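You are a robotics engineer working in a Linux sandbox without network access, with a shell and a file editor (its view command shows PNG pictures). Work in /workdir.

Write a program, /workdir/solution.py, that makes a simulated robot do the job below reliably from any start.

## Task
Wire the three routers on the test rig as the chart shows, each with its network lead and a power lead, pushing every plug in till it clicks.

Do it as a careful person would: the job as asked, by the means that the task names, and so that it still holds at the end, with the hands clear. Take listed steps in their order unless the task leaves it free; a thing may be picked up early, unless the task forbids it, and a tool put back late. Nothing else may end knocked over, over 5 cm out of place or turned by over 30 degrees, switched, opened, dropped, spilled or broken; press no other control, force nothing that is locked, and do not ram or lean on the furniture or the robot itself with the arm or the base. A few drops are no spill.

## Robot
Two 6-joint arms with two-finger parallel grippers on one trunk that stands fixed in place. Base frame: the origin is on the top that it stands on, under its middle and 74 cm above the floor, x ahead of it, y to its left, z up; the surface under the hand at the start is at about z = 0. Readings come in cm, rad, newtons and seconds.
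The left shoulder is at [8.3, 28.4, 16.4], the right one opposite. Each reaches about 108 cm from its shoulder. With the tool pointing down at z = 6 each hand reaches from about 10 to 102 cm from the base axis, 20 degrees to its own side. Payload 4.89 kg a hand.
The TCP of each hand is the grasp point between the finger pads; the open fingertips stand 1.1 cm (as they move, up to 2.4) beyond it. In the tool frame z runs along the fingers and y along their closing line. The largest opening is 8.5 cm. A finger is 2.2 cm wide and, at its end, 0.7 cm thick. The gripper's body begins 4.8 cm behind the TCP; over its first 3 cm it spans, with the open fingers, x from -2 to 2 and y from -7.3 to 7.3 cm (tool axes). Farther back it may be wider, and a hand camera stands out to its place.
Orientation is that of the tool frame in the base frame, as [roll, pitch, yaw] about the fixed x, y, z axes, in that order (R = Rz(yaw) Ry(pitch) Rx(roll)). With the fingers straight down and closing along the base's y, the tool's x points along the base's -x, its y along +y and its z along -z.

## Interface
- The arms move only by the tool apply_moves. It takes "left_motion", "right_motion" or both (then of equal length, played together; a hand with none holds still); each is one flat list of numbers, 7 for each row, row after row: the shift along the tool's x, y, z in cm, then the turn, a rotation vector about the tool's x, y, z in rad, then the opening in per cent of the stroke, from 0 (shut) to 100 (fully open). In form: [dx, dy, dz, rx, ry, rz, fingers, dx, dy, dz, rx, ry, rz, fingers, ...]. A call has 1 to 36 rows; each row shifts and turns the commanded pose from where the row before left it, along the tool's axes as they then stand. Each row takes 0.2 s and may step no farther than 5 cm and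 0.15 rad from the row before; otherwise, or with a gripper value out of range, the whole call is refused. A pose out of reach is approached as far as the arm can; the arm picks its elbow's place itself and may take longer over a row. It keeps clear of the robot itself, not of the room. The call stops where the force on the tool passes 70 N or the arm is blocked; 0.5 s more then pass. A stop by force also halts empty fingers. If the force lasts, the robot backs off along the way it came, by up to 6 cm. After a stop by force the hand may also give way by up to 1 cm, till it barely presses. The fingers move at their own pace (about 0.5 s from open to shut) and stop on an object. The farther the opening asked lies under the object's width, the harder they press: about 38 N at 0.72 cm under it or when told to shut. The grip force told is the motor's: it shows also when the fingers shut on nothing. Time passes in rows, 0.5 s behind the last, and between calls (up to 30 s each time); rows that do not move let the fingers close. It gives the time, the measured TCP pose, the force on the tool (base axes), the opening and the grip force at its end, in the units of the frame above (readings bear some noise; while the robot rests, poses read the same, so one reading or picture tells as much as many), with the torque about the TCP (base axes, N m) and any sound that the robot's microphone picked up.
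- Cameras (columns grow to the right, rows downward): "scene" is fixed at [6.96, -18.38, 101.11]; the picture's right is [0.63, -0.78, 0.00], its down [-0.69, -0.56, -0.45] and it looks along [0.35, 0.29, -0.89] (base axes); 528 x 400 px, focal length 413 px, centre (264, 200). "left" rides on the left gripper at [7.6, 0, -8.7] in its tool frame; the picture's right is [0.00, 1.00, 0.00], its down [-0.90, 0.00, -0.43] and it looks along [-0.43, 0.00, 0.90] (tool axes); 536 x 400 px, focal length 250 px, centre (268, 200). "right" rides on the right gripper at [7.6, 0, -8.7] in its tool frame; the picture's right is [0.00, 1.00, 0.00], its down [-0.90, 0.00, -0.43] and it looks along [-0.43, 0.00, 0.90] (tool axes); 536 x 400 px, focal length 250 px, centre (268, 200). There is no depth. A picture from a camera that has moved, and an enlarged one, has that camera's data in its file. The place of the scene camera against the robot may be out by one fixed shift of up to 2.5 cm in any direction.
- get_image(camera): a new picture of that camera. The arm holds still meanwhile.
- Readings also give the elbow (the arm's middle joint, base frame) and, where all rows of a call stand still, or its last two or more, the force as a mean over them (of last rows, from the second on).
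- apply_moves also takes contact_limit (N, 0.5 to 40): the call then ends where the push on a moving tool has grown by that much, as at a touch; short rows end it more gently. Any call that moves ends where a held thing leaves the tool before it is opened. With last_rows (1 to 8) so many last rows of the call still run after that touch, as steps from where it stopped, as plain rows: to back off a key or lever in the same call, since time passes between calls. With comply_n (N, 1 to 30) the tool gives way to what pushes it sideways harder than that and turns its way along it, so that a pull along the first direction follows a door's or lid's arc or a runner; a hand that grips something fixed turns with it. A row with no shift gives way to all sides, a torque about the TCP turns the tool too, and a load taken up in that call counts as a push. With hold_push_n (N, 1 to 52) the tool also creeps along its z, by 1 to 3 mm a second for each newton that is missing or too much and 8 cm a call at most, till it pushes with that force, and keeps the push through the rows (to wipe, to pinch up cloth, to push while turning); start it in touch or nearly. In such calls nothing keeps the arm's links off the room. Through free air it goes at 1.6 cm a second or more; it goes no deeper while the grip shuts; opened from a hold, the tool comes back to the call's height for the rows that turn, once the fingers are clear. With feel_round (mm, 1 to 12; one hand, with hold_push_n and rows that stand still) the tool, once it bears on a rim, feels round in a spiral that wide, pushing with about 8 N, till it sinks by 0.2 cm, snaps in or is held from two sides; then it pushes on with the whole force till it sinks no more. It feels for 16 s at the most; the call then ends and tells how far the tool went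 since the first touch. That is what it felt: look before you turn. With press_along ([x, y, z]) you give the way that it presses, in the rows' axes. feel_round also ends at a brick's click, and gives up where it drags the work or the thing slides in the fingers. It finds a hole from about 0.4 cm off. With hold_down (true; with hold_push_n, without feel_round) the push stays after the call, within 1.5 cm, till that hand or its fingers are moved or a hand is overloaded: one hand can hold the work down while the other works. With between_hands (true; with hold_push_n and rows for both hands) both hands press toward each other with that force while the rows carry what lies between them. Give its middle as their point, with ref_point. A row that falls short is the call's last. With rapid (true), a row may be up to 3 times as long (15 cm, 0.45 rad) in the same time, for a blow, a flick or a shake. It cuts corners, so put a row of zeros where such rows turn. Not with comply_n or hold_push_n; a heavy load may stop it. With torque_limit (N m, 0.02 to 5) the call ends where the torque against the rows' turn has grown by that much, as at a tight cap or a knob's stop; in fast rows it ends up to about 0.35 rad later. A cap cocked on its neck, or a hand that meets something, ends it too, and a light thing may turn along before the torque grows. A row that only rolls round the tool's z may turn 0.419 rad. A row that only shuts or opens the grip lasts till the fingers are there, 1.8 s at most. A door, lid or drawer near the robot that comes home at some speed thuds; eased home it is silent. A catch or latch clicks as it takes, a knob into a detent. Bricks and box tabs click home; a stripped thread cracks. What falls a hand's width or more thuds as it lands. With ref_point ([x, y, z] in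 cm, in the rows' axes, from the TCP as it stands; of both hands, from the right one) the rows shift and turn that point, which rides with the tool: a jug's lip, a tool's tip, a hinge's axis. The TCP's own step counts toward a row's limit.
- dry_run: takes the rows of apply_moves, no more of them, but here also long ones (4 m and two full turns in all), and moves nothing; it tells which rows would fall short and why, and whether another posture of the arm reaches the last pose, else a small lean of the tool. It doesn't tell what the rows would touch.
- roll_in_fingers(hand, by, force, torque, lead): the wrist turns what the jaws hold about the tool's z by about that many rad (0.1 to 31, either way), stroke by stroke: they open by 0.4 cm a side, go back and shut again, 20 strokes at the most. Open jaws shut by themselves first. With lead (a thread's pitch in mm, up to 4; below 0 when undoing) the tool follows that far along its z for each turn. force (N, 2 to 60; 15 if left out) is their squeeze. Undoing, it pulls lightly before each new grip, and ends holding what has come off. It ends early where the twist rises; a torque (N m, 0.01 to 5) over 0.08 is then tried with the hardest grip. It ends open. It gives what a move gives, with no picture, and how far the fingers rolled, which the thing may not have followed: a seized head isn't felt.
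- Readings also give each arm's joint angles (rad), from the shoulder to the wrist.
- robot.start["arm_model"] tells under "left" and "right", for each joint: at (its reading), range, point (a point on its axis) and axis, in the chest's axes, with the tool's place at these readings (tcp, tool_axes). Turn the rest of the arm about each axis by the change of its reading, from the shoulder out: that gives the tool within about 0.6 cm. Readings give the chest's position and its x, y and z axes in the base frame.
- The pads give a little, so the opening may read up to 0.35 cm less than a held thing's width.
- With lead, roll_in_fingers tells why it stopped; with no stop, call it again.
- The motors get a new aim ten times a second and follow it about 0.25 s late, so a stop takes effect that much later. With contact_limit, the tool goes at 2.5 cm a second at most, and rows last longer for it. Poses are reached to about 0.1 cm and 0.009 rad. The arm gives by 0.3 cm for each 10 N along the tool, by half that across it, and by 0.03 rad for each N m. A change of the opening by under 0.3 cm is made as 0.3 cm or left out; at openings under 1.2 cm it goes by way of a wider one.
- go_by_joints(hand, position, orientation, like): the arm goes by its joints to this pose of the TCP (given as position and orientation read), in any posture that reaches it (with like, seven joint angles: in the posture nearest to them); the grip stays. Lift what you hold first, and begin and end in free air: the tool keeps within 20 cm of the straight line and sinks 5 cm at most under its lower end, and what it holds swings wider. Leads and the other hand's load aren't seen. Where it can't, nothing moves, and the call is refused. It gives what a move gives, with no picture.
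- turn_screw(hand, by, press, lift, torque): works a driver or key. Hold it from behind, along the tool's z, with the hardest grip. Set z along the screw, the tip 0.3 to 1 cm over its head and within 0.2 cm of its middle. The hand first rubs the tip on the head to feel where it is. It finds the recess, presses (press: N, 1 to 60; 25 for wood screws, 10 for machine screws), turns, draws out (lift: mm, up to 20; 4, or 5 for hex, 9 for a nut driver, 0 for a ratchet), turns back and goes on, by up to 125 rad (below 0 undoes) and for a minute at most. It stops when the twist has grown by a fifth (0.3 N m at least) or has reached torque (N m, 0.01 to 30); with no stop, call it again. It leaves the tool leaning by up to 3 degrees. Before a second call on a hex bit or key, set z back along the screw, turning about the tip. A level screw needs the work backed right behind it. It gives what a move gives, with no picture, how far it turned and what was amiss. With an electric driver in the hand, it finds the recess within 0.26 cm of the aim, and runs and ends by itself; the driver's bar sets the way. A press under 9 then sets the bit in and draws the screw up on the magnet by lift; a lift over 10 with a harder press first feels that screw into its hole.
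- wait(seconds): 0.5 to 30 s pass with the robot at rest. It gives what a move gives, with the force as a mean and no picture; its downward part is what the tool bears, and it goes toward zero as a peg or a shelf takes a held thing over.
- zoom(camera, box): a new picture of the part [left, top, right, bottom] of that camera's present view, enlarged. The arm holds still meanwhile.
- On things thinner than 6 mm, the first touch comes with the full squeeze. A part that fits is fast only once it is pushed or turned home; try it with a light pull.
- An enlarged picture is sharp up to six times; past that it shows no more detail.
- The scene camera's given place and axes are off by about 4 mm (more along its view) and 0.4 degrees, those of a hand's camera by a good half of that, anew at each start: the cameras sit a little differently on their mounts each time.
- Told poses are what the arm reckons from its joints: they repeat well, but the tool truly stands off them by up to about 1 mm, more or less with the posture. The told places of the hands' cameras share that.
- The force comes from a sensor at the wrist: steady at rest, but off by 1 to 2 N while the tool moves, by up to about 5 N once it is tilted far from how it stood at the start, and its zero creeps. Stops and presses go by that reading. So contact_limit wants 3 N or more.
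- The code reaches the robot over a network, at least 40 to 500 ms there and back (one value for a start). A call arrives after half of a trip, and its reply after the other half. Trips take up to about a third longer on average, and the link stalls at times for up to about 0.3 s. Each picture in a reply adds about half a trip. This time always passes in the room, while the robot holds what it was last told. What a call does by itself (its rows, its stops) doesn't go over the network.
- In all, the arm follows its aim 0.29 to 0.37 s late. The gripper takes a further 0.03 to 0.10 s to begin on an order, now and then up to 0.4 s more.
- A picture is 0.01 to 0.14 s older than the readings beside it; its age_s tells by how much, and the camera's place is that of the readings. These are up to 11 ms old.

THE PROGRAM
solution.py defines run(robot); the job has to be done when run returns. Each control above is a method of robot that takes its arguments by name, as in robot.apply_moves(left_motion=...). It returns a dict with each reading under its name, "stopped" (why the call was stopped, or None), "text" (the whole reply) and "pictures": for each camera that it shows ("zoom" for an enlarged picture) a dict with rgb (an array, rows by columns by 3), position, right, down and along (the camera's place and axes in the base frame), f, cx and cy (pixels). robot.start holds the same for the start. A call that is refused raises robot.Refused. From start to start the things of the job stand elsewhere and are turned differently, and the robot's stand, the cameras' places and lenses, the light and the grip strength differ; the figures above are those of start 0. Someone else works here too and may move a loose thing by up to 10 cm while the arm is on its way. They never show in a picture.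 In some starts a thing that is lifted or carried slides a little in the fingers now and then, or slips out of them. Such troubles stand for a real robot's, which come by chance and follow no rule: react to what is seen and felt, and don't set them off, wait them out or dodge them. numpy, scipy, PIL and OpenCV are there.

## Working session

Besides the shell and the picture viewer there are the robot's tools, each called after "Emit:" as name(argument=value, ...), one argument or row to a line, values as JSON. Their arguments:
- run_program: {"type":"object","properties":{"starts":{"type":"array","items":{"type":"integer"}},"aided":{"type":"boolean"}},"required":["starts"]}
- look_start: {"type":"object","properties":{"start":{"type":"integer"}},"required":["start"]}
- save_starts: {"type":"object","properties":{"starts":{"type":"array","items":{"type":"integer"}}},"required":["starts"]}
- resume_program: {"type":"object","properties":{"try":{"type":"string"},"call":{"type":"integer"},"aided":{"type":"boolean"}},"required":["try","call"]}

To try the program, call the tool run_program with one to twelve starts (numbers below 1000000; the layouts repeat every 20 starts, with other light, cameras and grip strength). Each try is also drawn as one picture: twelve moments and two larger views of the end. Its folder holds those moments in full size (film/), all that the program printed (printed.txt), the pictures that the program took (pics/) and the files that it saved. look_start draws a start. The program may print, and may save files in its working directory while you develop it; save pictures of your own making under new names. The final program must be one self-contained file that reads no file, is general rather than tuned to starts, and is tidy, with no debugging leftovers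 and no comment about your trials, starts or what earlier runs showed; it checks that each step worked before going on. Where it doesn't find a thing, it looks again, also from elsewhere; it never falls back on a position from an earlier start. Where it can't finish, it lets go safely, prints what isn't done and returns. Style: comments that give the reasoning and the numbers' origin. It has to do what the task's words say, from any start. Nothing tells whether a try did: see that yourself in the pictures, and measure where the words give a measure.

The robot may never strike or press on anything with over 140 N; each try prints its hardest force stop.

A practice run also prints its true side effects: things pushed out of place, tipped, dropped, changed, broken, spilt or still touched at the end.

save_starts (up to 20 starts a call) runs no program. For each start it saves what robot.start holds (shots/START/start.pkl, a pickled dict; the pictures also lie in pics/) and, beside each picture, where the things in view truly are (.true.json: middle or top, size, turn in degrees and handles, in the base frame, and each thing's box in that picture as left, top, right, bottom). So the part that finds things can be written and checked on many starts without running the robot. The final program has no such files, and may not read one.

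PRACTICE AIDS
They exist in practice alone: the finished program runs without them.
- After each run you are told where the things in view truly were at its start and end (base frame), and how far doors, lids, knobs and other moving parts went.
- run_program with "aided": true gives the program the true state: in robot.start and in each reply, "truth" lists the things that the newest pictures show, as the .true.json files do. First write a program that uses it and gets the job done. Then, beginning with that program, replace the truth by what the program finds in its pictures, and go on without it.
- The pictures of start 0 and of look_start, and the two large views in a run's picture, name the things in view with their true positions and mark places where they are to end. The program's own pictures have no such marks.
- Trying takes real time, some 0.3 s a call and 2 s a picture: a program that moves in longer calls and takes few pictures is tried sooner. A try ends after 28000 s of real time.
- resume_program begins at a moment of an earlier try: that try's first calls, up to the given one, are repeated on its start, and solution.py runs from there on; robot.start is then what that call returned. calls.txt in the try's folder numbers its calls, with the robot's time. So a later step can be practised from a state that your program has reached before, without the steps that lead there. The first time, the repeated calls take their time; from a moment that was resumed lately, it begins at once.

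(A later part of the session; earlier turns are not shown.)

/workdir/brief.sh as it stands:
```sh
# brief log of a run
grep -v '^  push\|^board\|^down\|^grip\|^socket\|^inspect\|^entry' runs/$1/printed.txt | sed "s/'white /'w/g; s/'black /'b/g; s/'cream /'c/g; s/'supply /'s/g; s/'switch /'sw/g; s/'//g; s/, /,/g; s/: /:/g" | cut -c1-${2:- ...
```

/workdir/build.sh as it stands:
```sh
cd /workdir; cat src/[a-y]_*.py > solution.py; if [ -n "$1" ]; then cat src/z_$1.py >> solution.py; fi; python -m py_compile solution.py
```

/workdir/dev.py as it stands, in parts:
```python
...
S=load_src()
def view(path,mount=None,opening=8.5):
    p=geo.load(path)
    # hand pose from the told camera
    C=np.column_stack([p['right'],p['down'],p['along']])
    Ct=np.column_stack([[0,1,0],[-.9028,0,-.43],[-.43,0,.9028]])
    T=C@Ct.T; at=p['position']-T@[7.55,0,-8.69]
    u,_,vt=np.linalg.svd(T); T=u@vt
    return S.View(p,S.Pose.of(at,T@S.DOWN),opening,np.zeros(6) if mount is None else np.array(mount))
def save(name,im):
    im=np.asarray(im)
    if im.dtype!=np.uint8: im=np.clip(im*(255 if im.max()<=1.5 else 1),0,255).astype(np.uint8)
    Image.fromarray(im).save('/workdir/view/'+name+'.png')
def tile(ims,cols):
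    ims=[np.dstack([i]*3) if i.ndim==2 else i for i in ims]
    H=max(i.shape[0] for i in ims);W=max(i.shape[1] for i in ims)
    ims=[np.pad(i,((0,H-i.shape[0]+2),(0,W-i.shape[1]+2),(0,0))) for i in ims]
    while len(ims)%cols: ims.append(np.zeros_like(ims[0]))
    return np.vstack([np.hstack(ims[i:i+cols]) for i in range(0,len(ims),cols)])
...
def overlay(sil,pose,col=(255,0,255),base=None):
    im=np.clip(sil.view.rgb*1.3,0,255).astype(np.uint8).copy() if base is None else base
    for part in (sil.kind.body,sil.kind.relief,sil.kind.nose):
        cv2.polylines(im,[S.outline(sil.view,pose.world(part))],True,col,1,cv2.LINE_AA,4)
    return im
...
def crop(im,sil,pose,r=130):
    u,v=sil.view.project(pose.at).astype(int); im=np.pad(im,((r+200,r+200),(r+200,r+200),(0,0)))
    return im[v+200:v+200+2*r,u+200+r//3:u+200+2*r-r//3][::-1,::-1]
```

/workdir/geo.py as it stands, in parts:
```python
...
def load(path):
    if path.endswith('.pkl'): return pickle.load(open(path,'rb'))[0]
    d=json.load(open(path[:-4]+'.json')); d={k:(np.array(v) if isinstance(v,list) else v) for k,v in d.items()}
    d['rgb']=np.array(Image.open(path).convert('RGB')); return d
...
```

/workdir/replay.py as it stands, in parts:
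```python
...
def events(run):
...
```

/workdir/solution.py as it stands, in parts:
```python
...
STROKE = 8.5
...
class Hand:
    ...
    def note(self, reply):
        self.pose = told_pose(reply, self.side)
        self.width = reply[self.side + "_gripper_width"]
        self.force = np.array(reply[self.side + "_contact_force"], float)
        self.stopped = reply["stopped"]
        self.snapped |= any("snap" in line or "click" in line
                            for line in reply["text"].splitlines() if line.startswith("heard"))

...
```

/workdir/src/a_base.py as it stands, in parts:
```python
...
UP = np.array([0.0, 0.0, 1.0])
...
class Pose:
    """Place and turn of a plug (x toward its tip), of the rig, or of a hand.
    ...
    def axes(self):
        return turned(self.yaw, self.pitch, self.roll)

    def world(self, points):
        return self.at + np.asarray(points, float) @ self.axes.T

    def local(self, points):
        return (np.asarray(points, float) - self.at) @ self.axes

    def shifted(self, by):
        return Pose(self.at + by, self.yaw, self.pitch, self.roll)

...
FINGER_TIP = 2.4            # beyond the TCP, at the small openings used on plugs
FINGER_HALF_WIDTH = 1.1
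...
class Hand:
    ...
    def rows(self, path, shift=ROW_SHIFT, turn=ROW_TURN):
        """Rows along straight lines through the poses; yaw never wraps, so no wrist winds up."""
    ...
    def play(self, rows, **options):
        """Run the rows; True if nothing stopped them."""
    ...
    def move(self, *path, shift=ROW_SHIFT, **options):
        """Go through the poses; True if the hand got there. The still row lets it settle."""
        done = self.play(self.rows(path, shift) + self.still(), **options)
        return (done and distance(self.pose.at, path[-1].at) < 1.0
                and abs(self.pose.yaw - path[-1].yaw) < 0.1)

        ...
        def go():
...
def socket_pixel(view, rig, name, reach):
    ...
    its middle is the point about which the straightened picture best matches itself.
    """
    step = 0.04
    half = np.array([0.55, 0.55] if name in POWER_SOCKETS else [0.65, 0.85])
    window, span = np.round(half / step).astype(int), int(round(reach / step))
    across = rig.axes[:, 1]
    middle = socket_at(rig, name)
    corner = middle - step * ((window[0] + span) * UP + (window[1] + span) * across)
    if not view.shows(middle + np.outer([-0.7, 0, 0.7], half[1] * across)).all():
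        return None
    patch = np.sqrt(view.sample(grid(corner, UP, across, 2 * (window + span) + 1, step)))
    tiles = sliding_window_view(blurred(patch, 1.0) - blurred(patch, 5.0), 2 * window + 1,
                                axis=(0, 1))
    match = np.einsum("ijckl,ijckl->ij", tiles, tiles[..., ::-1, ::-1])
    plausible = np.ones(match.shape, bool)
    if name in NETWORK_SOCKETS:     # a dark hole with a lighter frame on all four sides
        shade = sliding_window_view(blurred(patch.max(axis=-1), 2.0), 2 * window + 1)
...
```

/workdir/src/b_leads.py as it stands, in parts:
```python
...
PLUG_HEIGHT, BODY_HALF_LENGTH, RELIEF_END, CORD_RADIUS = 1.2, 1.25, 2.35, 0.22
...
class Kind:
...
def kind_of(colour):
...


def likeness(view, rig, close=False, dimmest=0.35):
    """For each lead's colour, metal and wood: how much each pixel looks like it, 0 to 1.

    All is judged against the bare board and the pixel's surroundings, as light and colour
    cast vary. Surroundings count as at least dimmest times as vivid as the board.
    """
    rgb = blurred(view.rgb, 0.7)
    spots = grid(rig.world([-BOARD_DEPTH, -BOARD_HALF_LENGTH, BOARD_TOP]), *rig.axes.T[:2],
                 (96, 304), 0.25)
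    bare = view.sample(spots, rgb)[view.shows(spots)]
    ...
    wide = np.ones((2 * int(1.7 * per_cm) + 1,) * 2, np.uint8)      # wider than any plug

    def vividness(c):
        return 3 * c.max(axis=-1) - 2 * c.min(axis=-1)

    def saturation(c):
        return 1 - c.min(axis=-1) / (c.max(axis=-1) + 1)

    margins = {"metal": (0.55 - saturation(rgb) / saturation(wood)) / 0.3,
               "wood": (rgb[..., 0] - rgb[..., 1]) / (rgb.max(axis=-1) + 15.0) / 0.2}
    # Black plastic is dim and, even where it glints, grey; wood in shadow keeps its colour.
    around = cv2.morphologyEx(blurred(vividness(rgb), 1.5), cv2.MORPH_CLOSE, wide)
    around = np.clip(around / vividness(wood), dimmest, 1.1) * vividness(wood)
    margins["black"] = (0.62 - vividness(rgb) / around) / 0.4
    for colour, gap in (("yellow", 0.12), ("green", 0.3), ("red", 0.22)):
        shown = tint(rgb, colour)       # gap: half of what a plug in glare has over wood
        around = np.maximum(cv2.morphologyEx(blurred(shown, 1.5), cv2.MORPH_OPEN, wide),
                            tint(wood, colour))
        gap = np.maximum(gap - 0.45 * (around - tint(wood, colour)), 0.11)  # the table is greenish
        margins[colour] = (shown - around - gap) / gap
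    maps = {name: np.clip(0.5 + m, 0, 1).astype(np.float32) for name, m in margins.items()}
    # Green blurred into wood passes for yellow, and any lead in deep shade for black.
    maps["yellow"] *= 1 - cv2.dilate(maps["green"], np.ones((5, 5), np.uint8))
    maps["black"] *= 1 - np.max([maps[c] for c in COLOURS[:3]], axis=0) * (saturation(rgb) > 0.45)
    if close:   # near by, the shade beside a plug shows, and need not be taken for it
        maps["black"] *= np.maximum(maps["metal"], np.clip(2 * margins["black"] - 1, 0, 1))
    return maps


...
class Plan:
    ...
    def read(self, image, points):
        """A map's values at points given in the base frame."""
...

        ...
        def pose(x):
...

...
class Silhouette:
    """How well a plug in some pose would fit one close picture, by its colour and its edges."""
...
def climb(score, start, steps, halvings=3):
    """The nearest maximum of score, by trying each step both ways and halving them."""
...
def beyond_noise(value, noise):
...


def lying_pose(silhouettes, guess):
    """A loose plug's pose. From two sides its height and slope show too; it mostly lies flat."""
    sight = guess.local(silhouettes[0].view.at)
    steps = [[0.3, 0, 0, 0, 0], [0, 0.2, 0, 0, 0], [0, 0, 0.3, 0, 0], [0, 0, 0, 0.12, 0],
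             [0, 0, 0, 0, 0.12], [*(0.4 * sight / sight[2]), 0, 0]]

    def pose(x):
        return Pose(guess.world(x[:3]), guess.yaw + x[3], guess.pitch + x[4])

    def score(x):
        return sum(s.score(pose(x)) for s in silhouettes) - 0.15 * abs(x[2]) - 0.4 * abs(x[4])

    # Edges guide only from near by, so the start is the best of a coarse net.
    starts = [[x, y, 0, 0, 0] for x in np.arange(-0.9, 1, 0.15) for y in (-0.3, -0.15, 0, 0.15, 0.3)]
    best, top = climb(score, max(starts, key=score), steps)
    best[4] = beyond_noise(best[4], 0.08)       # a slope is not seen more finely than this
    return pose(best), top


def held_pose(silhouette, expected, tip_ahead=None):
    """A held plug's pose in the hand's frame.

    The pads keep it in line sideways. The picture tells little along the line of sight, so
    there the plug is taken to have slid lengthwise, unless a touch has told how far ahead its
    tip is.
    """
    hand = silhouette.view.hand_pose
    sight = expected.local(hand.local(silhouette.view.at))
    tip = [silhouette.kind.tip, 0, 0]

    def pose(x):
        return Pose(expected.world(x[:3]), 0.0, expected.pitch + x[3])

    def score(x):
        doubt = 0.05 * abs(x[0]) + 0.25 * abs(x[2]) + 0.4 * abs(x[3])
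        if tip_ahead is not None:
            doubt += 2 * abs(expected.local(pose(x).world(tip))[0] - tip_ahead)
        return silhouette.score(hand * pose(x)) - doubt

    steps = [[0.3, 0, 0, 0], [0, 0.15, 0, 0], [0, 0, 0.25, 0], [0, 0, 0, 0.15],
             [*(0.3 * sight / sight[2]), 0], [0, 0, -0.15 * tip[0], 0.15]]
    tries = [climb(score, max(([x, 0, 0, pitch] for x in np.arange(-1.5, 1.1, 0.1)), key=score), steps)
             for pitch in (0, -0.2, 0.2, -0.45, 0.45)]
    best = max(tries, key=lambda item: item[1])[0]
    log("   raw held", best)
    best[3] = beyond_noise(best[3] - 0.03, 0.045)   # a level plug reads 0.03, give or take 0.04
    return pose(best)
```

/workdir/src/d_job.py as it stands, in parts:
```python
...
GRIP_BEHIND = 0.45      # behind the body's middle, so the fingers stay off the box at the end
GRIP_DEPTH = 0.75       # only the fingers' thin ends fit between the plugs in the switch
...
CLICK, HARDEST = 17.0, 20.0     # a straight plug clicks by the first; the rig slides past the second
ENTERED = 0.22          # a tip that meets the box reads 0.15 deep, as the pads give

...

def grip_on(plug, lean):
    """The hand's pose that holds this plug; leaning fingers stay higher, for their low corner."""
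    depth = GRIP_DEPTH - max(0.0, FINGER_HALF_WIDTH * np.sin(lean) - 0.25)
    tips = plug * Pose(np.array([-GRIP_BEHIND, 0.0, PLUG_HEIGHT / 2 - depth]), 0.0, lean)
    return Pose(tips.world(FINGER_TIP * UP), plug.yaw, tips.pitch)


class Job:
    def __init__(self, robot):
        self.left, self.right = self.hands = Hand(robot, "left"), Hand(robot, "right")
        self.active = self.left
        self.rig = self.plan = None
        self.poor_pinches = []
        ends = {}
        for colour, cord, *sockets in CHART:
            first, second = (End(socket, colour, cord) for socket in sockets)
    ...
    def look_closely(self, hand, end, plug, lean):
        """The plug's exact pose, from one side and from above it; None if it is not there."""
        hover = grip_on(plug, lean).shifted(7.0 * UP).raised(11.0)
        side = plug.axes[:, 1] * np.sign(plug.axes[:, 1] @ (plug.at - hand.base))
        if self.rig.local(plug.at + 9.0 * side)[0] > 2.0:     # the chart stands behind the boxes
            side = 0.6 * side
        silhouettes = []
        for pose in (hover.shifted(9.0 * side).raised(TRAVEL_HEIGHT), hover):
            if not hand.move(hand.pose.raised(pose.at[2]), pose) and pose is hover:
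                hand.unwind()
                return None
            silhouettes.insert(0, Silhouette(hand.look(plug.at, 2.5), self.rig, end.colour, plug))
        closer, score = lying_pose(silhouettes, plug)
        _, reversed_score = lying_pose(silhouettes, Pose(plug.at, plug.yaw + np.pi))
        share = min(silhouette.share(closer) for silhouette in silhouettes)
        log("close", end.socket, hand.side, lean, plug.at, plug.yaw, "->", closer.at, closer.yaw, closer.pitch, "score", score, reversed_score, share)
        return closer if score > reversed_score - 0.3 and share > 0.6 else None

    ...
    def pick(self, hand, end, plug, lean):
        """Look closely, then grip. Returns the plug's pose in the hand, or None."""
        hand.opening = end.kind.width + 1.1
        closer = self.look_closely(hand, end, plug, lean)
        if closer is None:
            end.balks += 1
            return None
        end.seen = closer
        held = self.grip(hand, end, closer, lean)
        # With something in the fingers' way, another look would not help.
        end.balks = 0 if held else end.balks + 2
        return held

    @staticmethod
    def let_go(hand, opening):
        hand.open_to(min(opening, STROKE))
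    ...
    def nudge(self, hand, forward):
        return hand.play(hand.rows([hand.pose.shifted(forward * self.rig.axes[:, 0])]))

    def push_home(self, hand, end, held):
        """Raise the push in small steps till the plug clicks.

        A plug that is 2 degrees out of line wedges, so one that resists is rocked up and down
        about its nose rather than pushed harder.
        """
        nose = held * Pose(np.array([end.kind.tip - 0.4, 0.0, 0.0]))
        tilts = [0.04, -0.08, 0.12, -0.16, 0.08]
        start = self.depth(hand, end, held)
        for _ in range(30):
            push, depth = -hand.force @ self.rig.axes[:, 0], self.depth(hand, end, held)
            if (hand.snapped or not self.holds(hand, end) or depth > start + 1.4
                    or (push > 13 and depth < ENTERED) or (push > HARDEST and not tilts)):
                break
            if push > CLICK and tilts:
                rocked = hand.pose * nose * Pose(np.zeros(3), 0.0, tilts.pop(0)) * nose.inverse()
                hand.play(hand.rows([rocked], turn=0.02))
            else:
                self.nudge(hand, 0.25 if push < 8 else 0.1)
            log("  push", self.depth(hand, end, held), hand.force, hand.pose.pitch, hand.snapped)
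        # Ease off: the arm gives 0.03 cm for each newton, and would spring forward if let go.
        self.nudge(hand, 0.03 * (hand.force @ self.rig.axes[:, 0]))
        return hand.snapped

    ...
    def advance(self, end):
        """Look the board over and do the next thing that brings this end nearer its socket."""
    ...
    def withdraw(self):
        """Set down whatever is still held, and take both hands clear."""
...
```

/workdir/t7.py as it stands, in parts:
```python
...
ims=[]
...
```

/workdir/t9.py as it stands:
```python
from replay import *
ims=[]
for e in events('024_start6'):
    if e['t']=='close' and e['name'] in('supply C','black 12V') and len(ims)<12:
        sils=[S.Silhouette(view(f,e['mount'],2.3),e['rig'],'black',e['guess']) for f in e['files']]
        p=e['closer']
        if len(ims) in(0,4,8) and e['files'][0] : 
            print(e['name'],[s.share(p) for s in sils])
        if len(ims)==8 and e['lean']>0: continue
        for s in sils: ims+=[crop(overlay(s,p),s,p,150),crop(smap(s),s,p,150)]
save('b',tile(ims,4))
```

```bash
cd /workdir; python - <<'EOF'
import re
def sub(f,a,b):
    s=open(f).read(); assert s.count(a)==1,(a,s.count(a)); open(f,'w').write(s.replace(a,b))
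sub('src/a_base.py',"np.outer([-0.7, 0, 0.7], half[1] * across)","np.outer([-1, 0, 1], (half[1] - 0.3) * across)")
sub('src/b_leads.py','''    margins = {"metal": (0.55 - saturation(rgb) / saturation(wood)) / 0.3,
               "wood"''','''    margins = {"grey": (0.7 - saturation(rgb) / saturation(wood)) / 0.3,
               "wood"''')
sub('src/b_leads.py','maps["metal"]','maps["grey"]')
sub('src/b_leads.py',"colour, metal and wood","colour, grey and wood")
sub('src/b_leads.py',"doubt = 0.05 * abs(x[0]) + 0.25 * abs(x[2]) + 0.4 * abs(x[3])","doubt = 0.05 * abs(x[0]) + 1.5 * abs(x[2]) + 0.4 * abs(x[3])")
sub('src/b_leads.py',"doubt += 2 * abs(","doubt += 4 * abs(")
sub('src/d_job.py',"share > 0.6 else","share > 0.5 else")
sub('src/d_job.py','''        return hand.play(hand.rows([hand.pose.shifted(forward * self.rig.axes[:, 0])]))
''','''        """Push on, and give way to a load from the side, on which a plug would bind."""
        _, *aside = hand.force @ self.rig.axes
        by = [forward] + [GIVE / 2 * beyond_noise(load, 2.5) for load in aside]
        hand.play(hand.rows([hand.pose.shifted(self.rig.axes @ by)]))
''')
sub('src/d_job.py','''        # Ease off: the arm gives 0.03 cm for each newton, and would spring forward if let go.
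        self.nudge(hand, 0.03 * (hand.force @ self.rig.axes[:, 0]))''','''        # Ease off, or the arm would spring forward when it lets go.
        self.nudge(hand, GIVE * (hand.force @ self.rig.axes[:, 0]))''')
sub('src/d_job.py','''ENTERED = 0.22 ''','''GIVE = 0.03             # of the arm, in cm for each newton
ENTERED = 0.22 ''')
EOF
python t9.py; python t7.py 024_start6 024_start8 | cut -c1-130; grep -A3 -B6 CARRY runs/024_start7/printed.txt | cut -c1-420
```

```text
black 12V [np.float32(0.83701277), np.float32(0.85199547)]
supply C [np.float32(0.7075283), np.float32(0.6452621)]
supply C [np.float32(0.6580087), np.float32(0.6406042)]
supply C [np.float32(0.7032917), np.float32(0.64560026)]
supply C [np.float32(0.6574515), np.float32(0.6582699)]
supply C [np.float32(0.89607817), np.float32(0.8741559)]
024_start6 white 12V 0.0 [-0.01  0.   -0.05  0.02] [-0.04  0.02  0.  ] 0.0 0.15 [0.54, -1.3, 0.3, -0.5] [0.98, -1.2, -0.5, -0.2]
024_start6 supply A 0.0 [ 0.11  0.08 -0.15  0.02] [0.04 0.06 0.  ] -0.05 0.55 [0.54, -0.8, -1.0, -0.4] [0.97, -1.4, -0.2, -0.4]
024_start6 supply B 0.2 [ 0.32  0.08 -0.28  0.08] [0.14 0.07 0.  ] 0.0 1.09 [0.57, -8.2, 2.9, -5.2] [1.22, -0.5, 4.7, -8.7]
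024_start6 cream 12V 0.0 [ 0.38  0.16 -0.49  0.11] [0.06 0.06 0.  ] 0.0 0.87 [0.65, -8.2, 2.5, -4.4] [1.43, 3.5, 1.4, -9.3]
024_start6 supply C 0.0 [-0.04  0.05 -0.01 -0.01] [ 0.03  0.06 -0.01] 0.0 0.54 [0.38, 1.6, -0.6, -1.3] [1.0, -1.1, -0.6, -1.0]
024_start6 black 12V 0.0 [ 0.27  0.16 -0.57  0.15] [-0.06  0.07  0.  ] 0.0 0.82 [0.39, -1.9, -0.1, -1.1] None
024_start6 black 12V 0.0 [-0.07  0.09 -0.01  0.02] [-0.06  0.09  0.  ] 0.0 0.7 [0.57, -1.1, -0.3, -1.3] [0.97, -0.9, -0.6, -0.9]
024_start8 white 12V 0.0 [0.13 0.06 0.   0.01] [0.1  0.04 0.  ] 0.0 0.69 [0.56, -0.8, -0.2, 0.5] [1.01, -1.3, 0.3, 0.3]
024_start8 supply A 0.0 [ 0.13  0.11 -0.19  0.06] [0.   0.11 0.  ] -0.05 0.8 [0.41, 1.3, 1.8, 0.8] [1.02, -0.4, 3.9, 0.3]
024_start8 supply B 0.2 [ 0.56  0.07 -0.42  0.13] [ 0.16  0.11 -0.02] 0.0 1.44 [0.55, -10.4, 0.3, 3.8] None
024_start8 supply B 0.2 [0.11 0.11 0.   0.03] [ 0.19  0.1  -0.01] 0.0 1.4 [0.61, -1.3, 0.8, 0.5] [1.02, -0.9, 0.6, 0.4]
024_start8 cream 12V 0.2 [ 0.46  0.07 -0.41  0.11] [0.05 0.11 0.  ] 0.0 0.69 None None
024_start8 cream 12V 0.0 [ 0.16  0.08 -0.16  0.04] [ 0.05  0.08 -0.  ] 0.0 0.8 [0.62, -9.2, 1.9, -1.6] [1.18, 0.8, 3.2, -3.7]
024_start8 supply C 0.0 [ 0.1   0.08 -0.07  0.04] [0.09 0.1  0.  ] 0.0 0.97 None None
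024_start8 supply C 0.0 [ 0.13  0.09 -0.16  0.  ] [ 0.07  0.1  -0.05] 0.0 0.96 [0.62, -0.3, 0.0, 0.8] [1.06, -0.4, -0.2, -0.1]
024_start8 black 12V 0.0 [ 0.15  0.04 -0.14  0.04] [0.04 0.04 0.  ] 0.0 0.22 [0.6, -9.5, 2.9, -0.6] [1.08, -0.4, 0.1, -3.3]
PLUGGED white 12V 1.02 [-0.90 -0.10 -0.30]
board [-0.09 0.00 0.00] 0.00
survey supply A 0 0 {'supply A': (-12.5, -19.6, -75), 'supply B': (-19.4, -31.3, -90), 'cream 12V': (-22.4, -24.2, -90), 'supply C': (-22.4, 27.9, 90), 'black 12V': (-19.4, 21.0, 90)}
close supply A right 0.00 [32.56 -18.83 2.00] -1.31 -> [32.41 -18.75 1.84] -1.32 0.00 score 11.24 7.85 0.89
down [-0.01 -0.00 0.08] [-0.30 -0.50 2.10] None
grip 1.21 [0.40 0.90 6.80]
CARRY ended stopped in row 1 (right hand): the force on the tool changed by as much as was asked; the commanded pose now lies on the row's line, as far along as the tool got 1.21 [0.10 -0.40 1.60] [-12.75 -19.06 4.26] -1.33
board [-0.19 -0.09 0.00] 0.00
survey supply A 1 1 {'supply A': (-12.7, -19.5, -75), 'supply B': (-19.4, -31.3, -90), 'cream 12V': (-22.4, -24.3, -90), 'supply C': (-22.4, 28.1, 90), 'black 12V': (-19.4, 21.1, 90)}
close supply A right 0.00 [32.40 -18.70 2.00] -1.31 -> [32.36 -18.56 2.04] -1.34 0.00 score 10.92 7.49 0.89
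```

```bash
cd /workdir; python - <<'EOF'
def sub(f,a,b):
    s=open(f).read(); assert s.count(a)==1,(a,s.count(a)); open(f,'w').write(s.replace(a,b))
sub('src/d_job.py','''        end.balks = 0 if held else end.balks + 2
        return held
''','''        end.balks = 0 if held else end.balks + 2
        if held:    # off the board, whose push would otherwise be taken for a snag as it ends
            hand.move(hand.pose.shifted(0.3 * UP))
        return held
''')
EOF
sh build.sh; python t5.py 024_start1 a 0 18 3; sh brief.sh 024_start1 250 | grep -v 'raw held\|PLUGGED' | head -24
```

```text
21
right 52 [39.77 -3.14 0.00] -1.08 [0.00 0.07 -0.15] [-2.29 -1.50 -0.14]
left 49 [39.78 -3.24 0.00] -1.17 [-0.17 -0.00 -0.46] [1.64 0.17 -4.28]
survey switch 1 0 0 {sw1:(-6.5,-3.9,-90),wWAN:(-6.4,30.2,85),sw2:(-9.7,11.3,85),sw3:(-12.8,29.6,90),bWAN:(-9.7,-25.6,-90),cWAN:(-13.0,-29.6,-90),w12V:(-16.1,31.1,90),sA:(-16.1,-21.1,-90),sB:(-19.4,-31.1,-95),c12V:(-22.2,-24.1,-90),sC:(-22.4,28.1,90),
make room switch 3 [-19.41 29.57 2.00] 1.57 True
close switch 3 left 0.10 [27.58 26.59 2.00] 1.57 -> [27.46 26.63 1.96] 1.56 0.00 score 15.08 8.76 0.99
lay down at [-18.50 27.00 2.00] 1.57 2.14
survey switch 1 0 0 {sw1:(-6.5,-3.9,-90),wWAN:(-6.4,30.2,85),sw2:(-9.8,11.5,90),sw3:(-18.5,27.0,95),bWAN:(-9.7,-25.7,-90),cWAN:(-13.1,-31.4,-95),w12V:(-16.1,31.1,90),sA:(-16.1,-21.2,-90),sB:(-19.4,-31.1,-95),c12V:(-22.4,-24.1,-95),sC:(-22.4,28.1,90),
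close switch 1 left 0.00 [33.19 -6.99 2.00] -1.57 -> [33.09 -7.29 1.96] -1.60 0.00 score 13.44 6.78 0.97
survey white WAN 0 0 {wWAN:(-6.5,33.8,20),sw2:(-9.7,11.3,85),sw3:(-18.5,27.0,95),bWAN:(-9.7,-25.6,-90),cWAN:(-13.1,-31.4,-95),w12V:(-16.1,31.4,90),sA:(-16.1,-21.1,-90),sB:(-19.4,-31.0,-95),c12V:(-22.4,-24.1,-95),sC:(-22.4,28.1,90),b12V:(-19.1,21.2,85
close white WAN left 0.00 [33.96 30.65 2.00] 0.35 -> [33.90 30.61 2.30] 0.36 0.00 score 12.21 8.06 0.98
survey white WAN 1 2 {wWAN:(-6.5,34.1,25),sw2:(-9.7,11.3,85),sw3:(-18.5,26.9,95),bWAN:(-9.7,-25.6,-90),cWAN:(-13.1,-31.3,-95),w12V:(-16.1,31.2,90),sA:(-16.1,-21.1,-90),sB:(-19.4,-31.1,-95),c12V:(-22.2,-24.3,-90),sC:(-22.4,28.1,90),b12V:(-19.2,21.2,90
TOW white WAN left [-11.68 31.43 3.80] 0.64 -> [-16.82 24.04 3.80] 0.94
  pinch [-0.04 0.01 0.13] 0.28 [0.50 0.60 0.00]
  towed [-0.08 0.00 0.55] 0.28 [0.10 0.70 0.40] None
survey white WAN 2 0 {wWAN:(-14.1,29.9,40),sw2:(-9.7,11.3,85),sw3:(-19.4,27.5,100),bWAN:(-9.7,-25.6,-90),cWAN:(-13.1,-31.3,-95),w12V:(-16.1,31.4,85),sA:(-16.1,-21.1,-90),sB:(-19.4,-31.1,-95),c12V:(-22.4,-24.1,-95),sC:(-22.4,27.9,90),b12V:(-19.2,21.0,
close white WAN left 0.00 [26.25 26.92 2.00] 0.70 -> [26.40 27.04 2.09] 0.74 -0.09 score 12.24 8.26 0.99
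survey white WAN 3 2 {wWAN:(-14.1,29.9,40),sw2:(-9.8,11.3,90),sw3:(-19.4,27.5,100),bWAN:(-9.8,-25.6,-90),cWAN:(-13.1,-31.3,-95),w12V:(-16.1,31.4,85),sA:(-16.1,-21.1,-90),sB:(-19.4,-31.3,-95),c12V:(-22.2,-24.1,-90),sC:(-22.4,27.9,90),b12V:(-19.4,20.9,
TOW white WAN left [-14.23 15.71 3.80] 0.13 -> [-6.14 11.76 3.80] -0.47
  pinch [-0.04 -0.02 0.03] 0.20 [0.90 1.10 -0.30]
  towed [0.01 0.02 0.62] 0.20 [0.30 0.80 -0.40] None
survey white WAN 4 0 {wWAN:(-15.5,25.4,85),sw2:(-9.7,11.5,85),sw3:(-19.2,27.5,105),bWAN:(-9.7,-25.6,-90),cWAN:(-13.1,-31.3,-95),w12V:(-16.2,31.1,90),sA:(-16.1,-21.1,-90),sB:(-19.4,-31.1,-95),c12V:(-22.2,-24.1,-90),sC:(-22.4,28.1,90),b12V:(-18.8,21.0,
close white WAN left 0.00 [24.82 22.46 2.00] 1.48 -> [24.84 22.71 1.98] 1.51 0.00 score 16.34 9.93 0.99
survey switch 2 0 0 {sw2:(-9.7,11.5,85),sw3:(-19.1,27.3,105),bWAN:(-9.7,-25.6,-90),cWAN:(-12.9,-31.1,-95),w12V:(-16.4,31.1,90),sA:(-16.1,-21.1,-90),sB:(-19.2,-31.1,-90),c12V:(-22.2,-24.1,-90),sC:(-22.4,28.1,90),b12V:(-18.8,21.0,90)}
close switch 2 left 0.00 [30.36 8.41 2.00] 1.48 -> [30.30 8.57 1.93] 1.56 0.00 score 15.47 9.09 0.97
```

View /workdir/view/a.png

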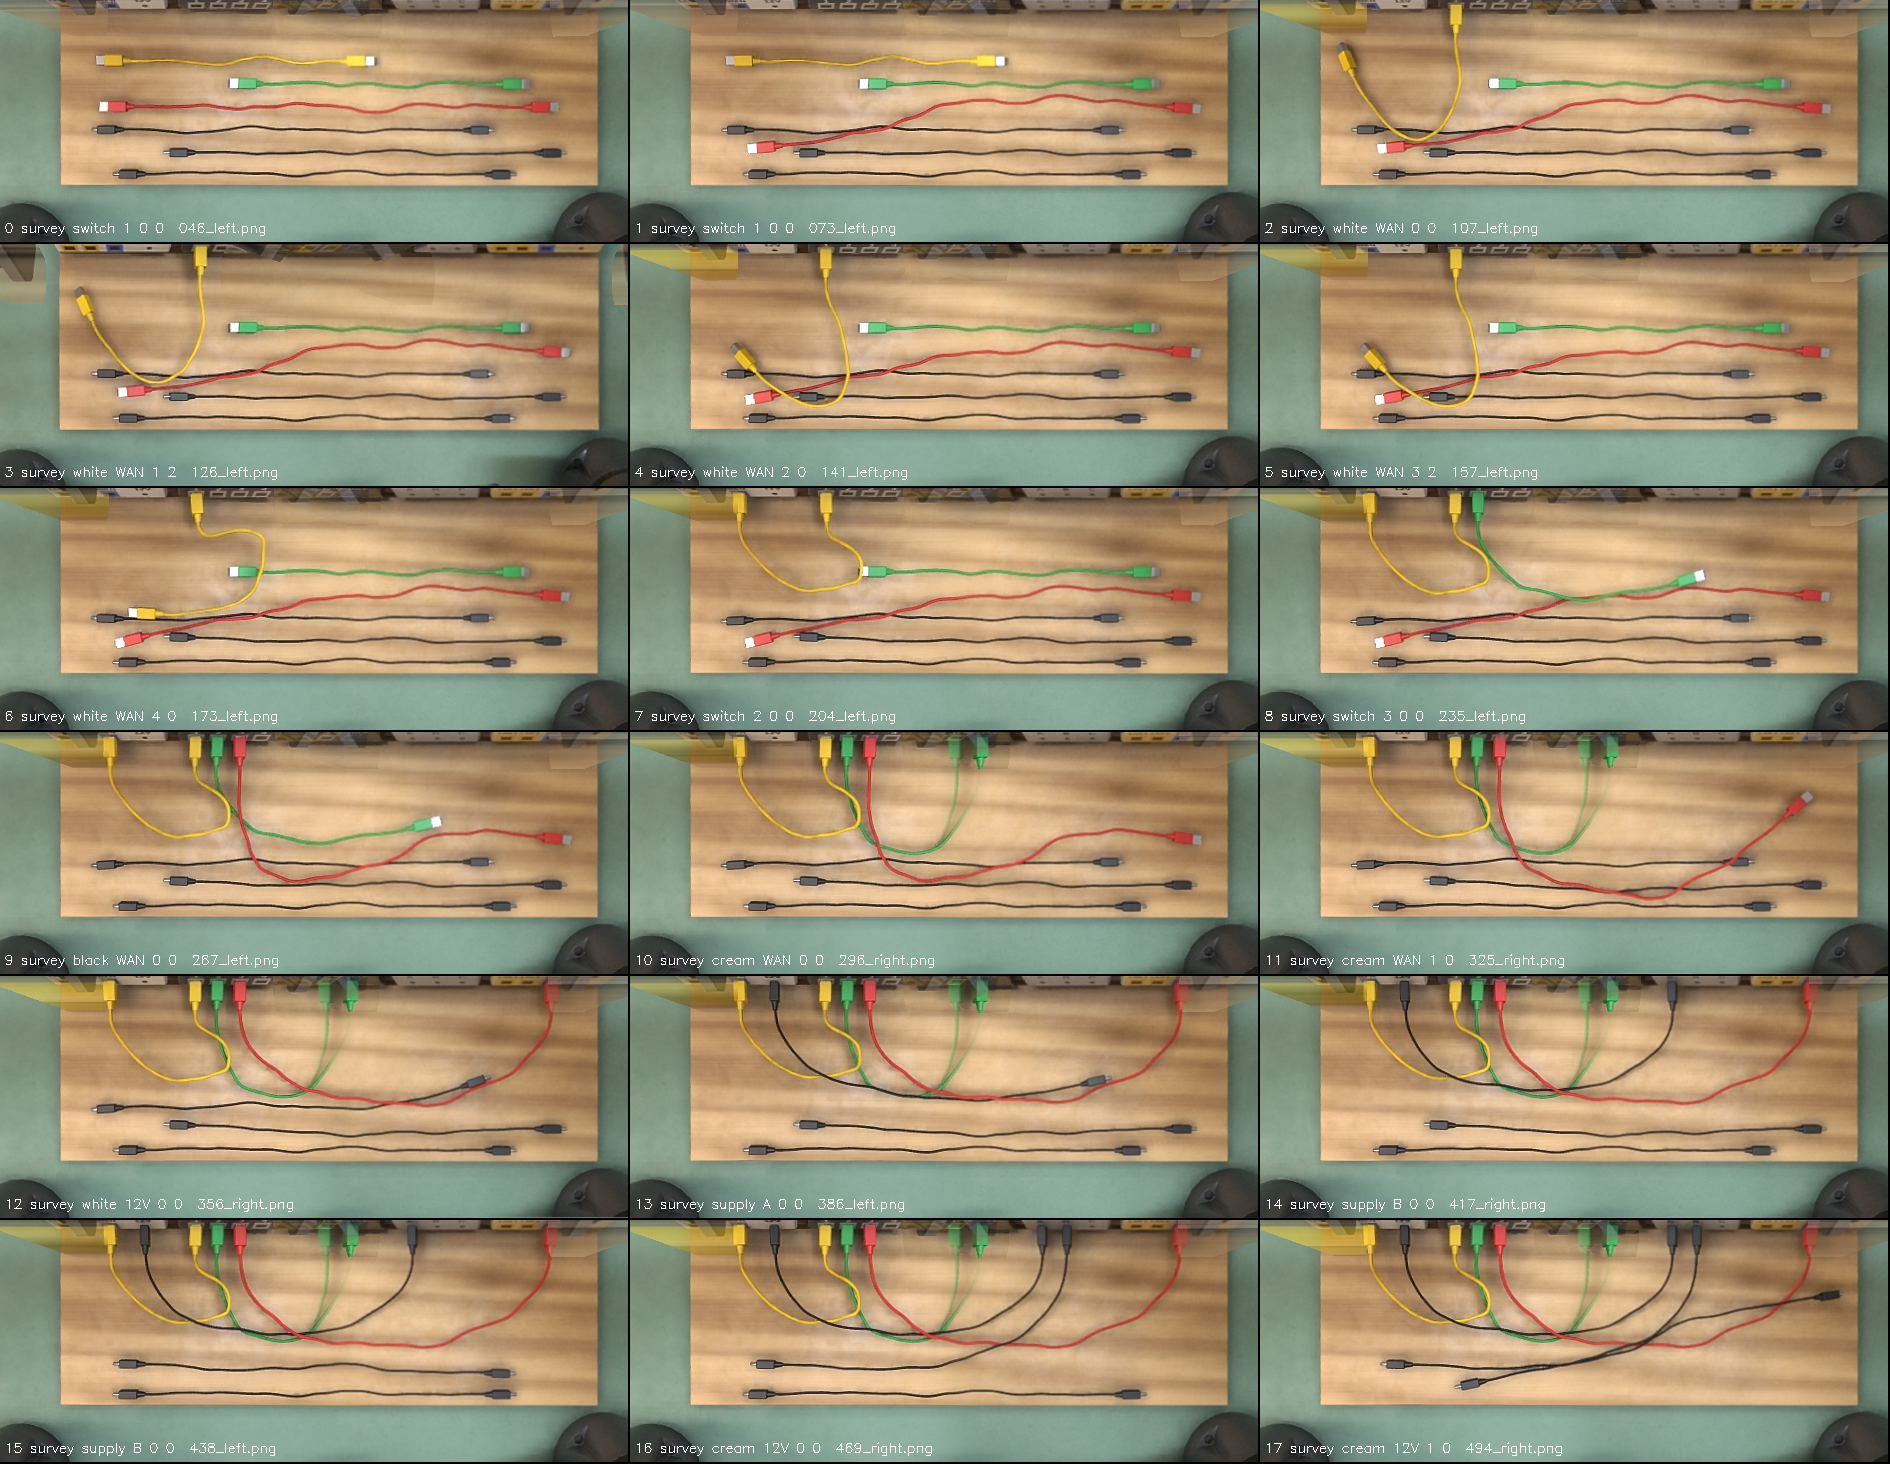

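```bash
cd /workdir; grep -A2 '^close white WAN' runs/024_start1/printed.txt | cut -c1-260
```

```text
close white WAN left 0.00 [33.96 30.65 2.00] 0.35 -> [33.90 30.61 2.30] 0.36 0.00 score 12.21 8.06 0.98
down [0.07 -0.02 0.01] [0.40 0.30 0.20] None
grip 0.00 [-1.20 -0.50 14.00]
--
close white WAN left 0.00 [26.25 26.92 2.00] 0.70 -> [26.40 27.04 2.09] 0.74 -0.09 score 12.24 8.26 0.99
down [0.01 -0.02 0.60] [0.60 1.30 0.20] stopped in row 5 (left hand): the force on the tool changed by as much as was asked; the commanded pose now lies on the row's line, as far along as the tool got
board [0.09 0.09 0.00] 0.00
--
close white WAN left 0.00 [24.82 22.46 2.00] 1.48 -> [24.84 22.71 1.98] 1.51 0.00 score 16.34 9.93 0.99
down [0.02 -0.07 -0.00] [0.20 0.60 0.30] None
grip 1.52 [0.20 0.80 0.10]
```

```bash
cd /workdir; cat > t9.py <<'EOF'
from replay import *
ims=[]
for run in sys.argv[2:]:
  for e in events(run):
    if e['t']=='close' and e['name']==sys.argv[1]:
        sils=[S.Silhouette(view(f,e['mount'],2.6),e['rig'],e['col'],e['guess']) for f in e['files']]
        p=e['closer']
        for s in sils: ims+=[cv2.resize(crop(np.clip(s.view.rgb*1.3,0,255).astype(np.uint8),s,p,100),None,fx=1.5,fy=1.5),cv2.resize(crop(overlay(s,p),s,p,100),None,fx=1.5,fy=1.5)]
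save('b',tile(ims,8))
EOF
python t9.py "white WAN" 024_start1 024_start6 024_start0 024_start13
```

```text
(no output)
```

View /workdir/view/b.png

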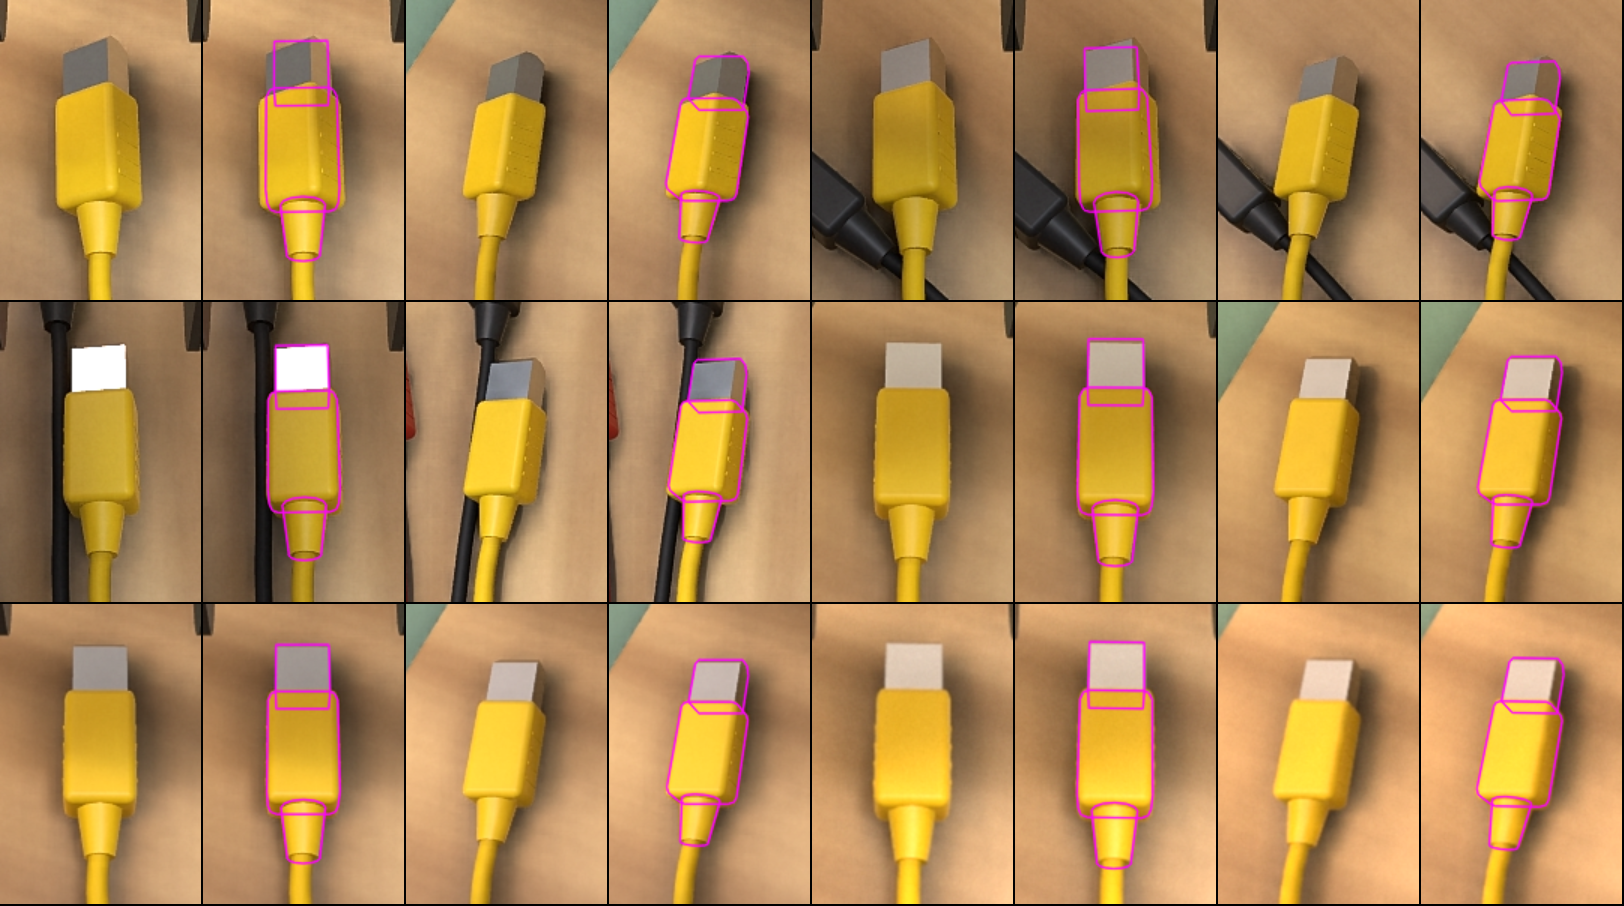

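```bash
cd /workdir; python - <<'EOF'
def sub(f,a,b):
    s=open(f).read(); assert s.count(a)==1,(a,s.count(a)); open(f,'w').write(s.replace(a,b))
s=open('src/b_leads.py').read()
a=s.index('def lying_pose'); b=s.index('def held_pose')
new='''def lying_pose(silhouettes, guess):
    """A loose plug's pose, and how well it fits.

    It mostly lies flat, but another cord may prop it up, or its own twist it onto an edge.
    """
    sight = guess.local(silhouettes[0].view.at)
    steps = [*np.diag([0.3, 0.2, 0.3, 0.12, 0.12, 0.2]), [*(0.4 * sight / sight[2]), 0, 0, 0]]

    def pose(x):
        on_edge = 0.6 * abs(np.sin(x[5])) * UP
        return Pose(guess.world(x[:3]) + on_edge, guess.yaw + x[3], guess.pitch + x[4], x[5])

    def score(x):
        return sum(s.score(pose(x)) for s in silhouettes) - np.abs(x) @ [0, 0, 0.15, 0, 0.4, 0.8]

    # Edges guide only from near by, so each start is the best of a coarse net.
    net = list(itertools.product(np.arange(-0.9, 1, 0.15), np.arange(-0.3, 0.4, 0.15)))
    tries = [climb(score, max(([x, y, 0, 0, 0, roll] for x, y in net), key=score), steps)
             for roll in (0, -0.45, 0.45)]
    best, top = max(tries, key=lambda item: item[1])
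    best[4] = beyond_noise(best[4], 0.08)       # a slope is not seen more finely than this
    return pose(best), top


'''
open('src/b_leads.py','w').write(s[:a]+new+s[b:])
EOF
cat > t11.py <<'EOF'
from replay import *
import time
for run in sys.argv[1:]:
  for e in events(run):
    if e['t']=='close':
        t=time.time()
        sils=[S.Silhouette(view(f,e['mount'],S.kind_of(e['col']).width+1.1),e['rig'],e['col'],e['guess']) for f in e['files']]
        p,sc=S.lying_pose(sils,e['guess']); t=time.time()-t
        print(run[4:],e['name'],e['closer'].local(p.at),'z %.2f p %.2f roll %.2f sc %.1f'%(p.at[2],p.pitch,p.roll,sc),'%.1fs'%t)
EOF
(python t11.py 024_start1 024_start6 024_start0 > /tmp/a.txt &  python t11.py 024_start7 024_start8 024_start13 > /tmp/b.txt; wait); cat /tmp/a.txt /tmp/b.txt | awk '{for(i=1;i<=NF;i++) if($i=="roll") r=$(i+1); if (r>0.09||r<-0.09) print}'; cat /tmp/a.txt /tmp/b.txt | wc -l; head -5 /tmp/b.txt
```

```text
start1 white WAN [-0.    0.02 -0.02] z 2.28 p 0.00 roll -0.55 sc 15.1 1.0s
start1 white WAN [-0.13 -0.07  0.22] z 2.32 p 0.00 roll -0.48 sc 15.0 1.3s
start1 white WAN [-0.03 -0.    0.  ] z 1.98 p 0.00 roll -0.10 sc 16.6 1.0s
101
start7 switch 3 [-0.03 -0.   -0.  ] z 2.08 p 0.00 roll -0.05 sc 15.5 1.1s
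start7 switch 1 [-0.01  0.    0.04] z 2.05 p 0.00 roll 0.02 sc 14.0 1.2s
start7 white WAN [-0.01  0.    0.02] z 2.02 p 0.00 roll -0.00 sc 15.0 1.1s
start7 switch 2 [-0.02 -0.03  0.05] z 2.01 p 0.00 roll 0.00 sc 15.5 1.0s
start7 switch 3 [ 0.03  0.   -0.01] z 1.98 p 0.00 roll 0.00 sc 15.7 1.4s
```

```bash
cd /workdir; python - <<'EOF'
s=open('src/d_job.py').read()
a=s.index('def grip_on'); b=s.index('class Job')
new='''def grip_on(plug, lean):
    """The hand's pose that holds this plug.

    The pads square up a slight roll. Tilted fingers stay higher, for their low corner.
    """
    square = Pose(plug.at, plug.yaw, plug.pitch, plug.roll - np.clip(plug.roll, -0.12, 0.12))
    dip = FINGER_HALF_WIDTH * (np.sin(lean) + abs(np.sin(square.roll)))
    depth = GRIP_DEPTH - max(0.0, dip - 0.25)
    tips = square * Pose(np.array([-GRIP_BEHIND, 0.0, PLUG_HEIGHT / 2 - depth]), 0.0, lean)
    return tips * Pose(FINGER_TIP * UP)


'''
open('src/d_job.py','w').write(s[:a]+new+s[b:])
EOF
cat resume_head.py; ls runs/024_start1/pics | sed -n 30,90p | grep png | tr '\n' ' '; sed -n 76,100p runs/024_start1/calls.txt | tr '\n' ';'
```

```text
import pickle


def resumed(robot, start, rig, mounts):
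    first = pickle.load(open(f"/workdir/shots/{start}/start.pkl", "rb"))
    now = robot.start
    robot.start = first
    job = Job(robot)
    for hand, mount in zip(job.hands, mounts):
        hand.note(now)
        hand.mount = np.array(mount) * [1, 1, 1, .001, .001, .001]
        hand.opening = STROKE if hand.width > 3 else 0.0
    job.rig = Pose(np.array([rig[0], rig[1], 0.0]), np.radians(rig[2]))
    old = Hand.note
    def note(self, reply):
        old(self, reply)
        self.reply = reply
        self.torque = np.array(reply[self.side + "_wrist_torque"])
    Hand.note = note
    return job
039_left.png 041_left.png 044_left.png 046_left.png 049_right.png 056_zoom.png 058_zoom.png 073_left.png 076_right.png 081_zoom.png 083_zoom.png 091_zoom.png 093_zoom.png 107_left.png 109_right.png 114_zoom.png 116_zoom.png 126_left.png 128_right.png 141_left.png 144_right.png 148_zoom.png 150_zoom.png 157_left.png 160_right.png 173_left.png 175_right.png 179_zoom.png 181_zoom.png 188_zoom.png 191_zoom.png 76 168.0 s apply_moves;77 169.1 s apply_moves;78 170.2 s apply_moves;79 171.3 s apply_moves;80 172.5 s apply_moves;81 174.0 s apply_moves;82 177.1 s apply_moves;83 179.6 s apply_moves;84 179.9 s get_image;85 183.0 s apply_moves;86 183.4 s get_image;87 188.6 s apply_moves;88 188.9 s dry_run;89 192.1 s apply_moves;90 192.4 s zoom;91 194.7 s apply_moves;92 195.1 s zoom;93 199.0 s apply_moves;94 201.0 s apply_moves;95 202.7 s apply_moves;96 204.4 s apply_moves;97 206.6 s apply_moves;98 210.5 s apply_moves;99 213.2 s apply_moves;100 213.5 s get_image;
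```

```bash
cd /workdir; cat > resume_head.py <<'EOF'


import pickle


def resumed(robot, start, rig, mounts, plugged=()):
    first = pickle.load(open(f"/workdir/shots/{start}/start.pkl", "rb"))
    now = robot.start
    robot.start = first
    job = Job(robot)
    for hand, mount in zip(job.hands, mounts):
        hand.note(now)
        hand.mount = np.array(mount) * [1, 1, 1, .001, .001, .001]
        hand.opening = STROKE if hand.width > 3 else 0.0
    job.rig = Pose(np.array([rig[0], rig[1], 0.0]), np.radians(rig[2]))
    for end in job.ends:
        end.plugged = end.socket in plugged
    return job
EOF
cat > /tmp/exp.py <<'EOF'


def run(robot):
    job = resumed(robot, 1, (39.78, -3.24, -1.17), ([-0.17, 0, -0.46, 1.64, .17, -4.28], [0, .07, -.15, -2.29, -1.5, -.14]), ["switch 1"])
    for _ in range(2):
        if not job.ends[1].plugged:
            job.advance(job.ends[1])
    job.withdraw()
EOF
sed -i 's/closer.yaw, closer.pitch, "score"/closer.yaw, closer.pitch, "roll", closer.roll, "score"/' src/d_job.py
sh build.sh; cat resume_head.py /tmp/exp.py >> solution.py
```

```text
(no output)
```

Emit:
resume_program(
  try="024_start1",
  call=86,
)

```text
start 1: the program ran to its end; ended at 250 s after 29 calls; force stops 0; side effects: none; picture: runs/025_start1/film.png
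truly, at the start (base frame, cm): yellow network lead middle [33.5, 9.9, 1.7]; yellow network plug middle [33.8, 27.2, 2.0], turned -1.0 degrees; yellow network plug middle [33.1, -7.3, 2.0], turned 179.0 degrees; green network lead middle [29.9, -10.0, 1.7]; green network plug middle [30.3, 8.7, 2.0], turned -1.0 degrees; green network plug middle [29.5, -28.8, 2.0], turned 179.0 degrees; red network lead middle [26.9, -3.0, 1.7]; red network plug middle [27.4, 26.8, 2.0], turned -1.0 degrees; red network plug middle [26.2, -32.7, 2.0], turned 179.0 degrees; black power lead middle [23.7, 2.1, 1.6]; black power plug middle [24.3, 28.2, 2.0], turned -1.0 degrees; black power plug middle [23.2, -24.0, 2.0], turned 179.0 degrees; black power lead middle [20.3, -7.8, 1.6]; black power plug middle [20.9, 18.2, 2.0], turned -1.0 degrees; black power plug middle [19.8, -33.9, 2.0], turned 179.0 degrees; black power lead middle [17.5, -0.8, 1.6]
truly, at the end (base frame, cm): yellow network lead middle [25.5, 17.0, 3.4]; yellow network plug middle [26.5, 27.1, 2.2], turned -50.0 degrees; yellow network plug middle [39.1, 15.5, 4.8], turned -91.0 degrees; green network lead middle [29.9, -10.0, 1.7]; green network plug middle [30.3, 8.7, 2.0], turned -1.0 degrees; green network plug middle [29.5, -28.8, 2.0], turned 179.0 degrees; red network lead middle [25.5, -4.7, 1.7]; red network plug middle [20.9, 24.7, 2.0], turned 9.0 degrees; red network plug middle [26.1, -34.2, 2.0], turned 174.0 degrees; black power lead middle [23.7, 2.1, 1.6]; black power plug middle [24.3, 28.2, 2.0], turned -1.0 degrees; black power plug middle [23.2, -24.0, 2.0], turned 179.0 degrees; black power lead middle [20.3, -7.8, 1.6]; black power plug middle [20.9, 18.2, 2.0], turned -1.0 degrees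; black power plug middle [19.8, -33.9, 2.0], turned 179.0 degrees; black power lead middle [17.5, -0.8, 1.6]
board [0.09 0.19 0.00] 0.00
survey white WAN 0 0 {'white WAN': (-6.4, 33.9, 20), 'switch 2': (-9.8, 11.5, 90), 'switch 3': (-18.5, 27.0, 95), 'black WAN': (-9.7, -25.6, -90), 'cream WAN': (-13.1, -31.4, -95), 'white 12V': (-16.1, 31.2, 90), 'supply A': (-16.1, -21.2, -90), 'supply B': (-19.4, -31.1, -95), 'cream 12V': (-22.4, -24.1, -95), 'supply C': (-22.4, 28.1, 90), 'black 12V': (-19.2, 21.2, 90)}
close white WAN left 0.00 [34.10 30.80 2.00] 0.35 -> [33.89 30.61 2.31] 0.38 0.00 roll -0.55 score 15.14 8.66 0.99
down [0.01 0.01 1.20] [0.70 1.00 -0.10] None
board [-0.09 0.00 0.00] 0.00
survey white WAN 1 2 {'white WAN': (-6.4, 33.8, 20), 'switch 2': (-9.7, 11.3, 90), 'switch 3': (-18.5, 27.0, 95), 'black WAN': (-9.7, -25.5, -90), 'cream WAN': (-13.1, -31.3, -95), 'white 12V': (-16.1, 31.4, 90), 'supply A': (-16.1, -21.1, -90), 'supply B': (-19.2, -31.1, -90), 'cream 12V': (-22.2, -24.1, -90), 'supply C': (-22.2, 28.1, 90), 'black 12V': (-19.2, 21.1, 90)}
TOW white WAN left [-11.57 31.22 3.80] 0.63 -> [-16.80 23.90 3.80] 0.93
  pinch [-0.06 0.07 0.14] 0.28 [0.60 0.80 0.10]
  towed [0.01 -0.02 0.57] 0.28 [0.20 0.40 0.20] None
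```

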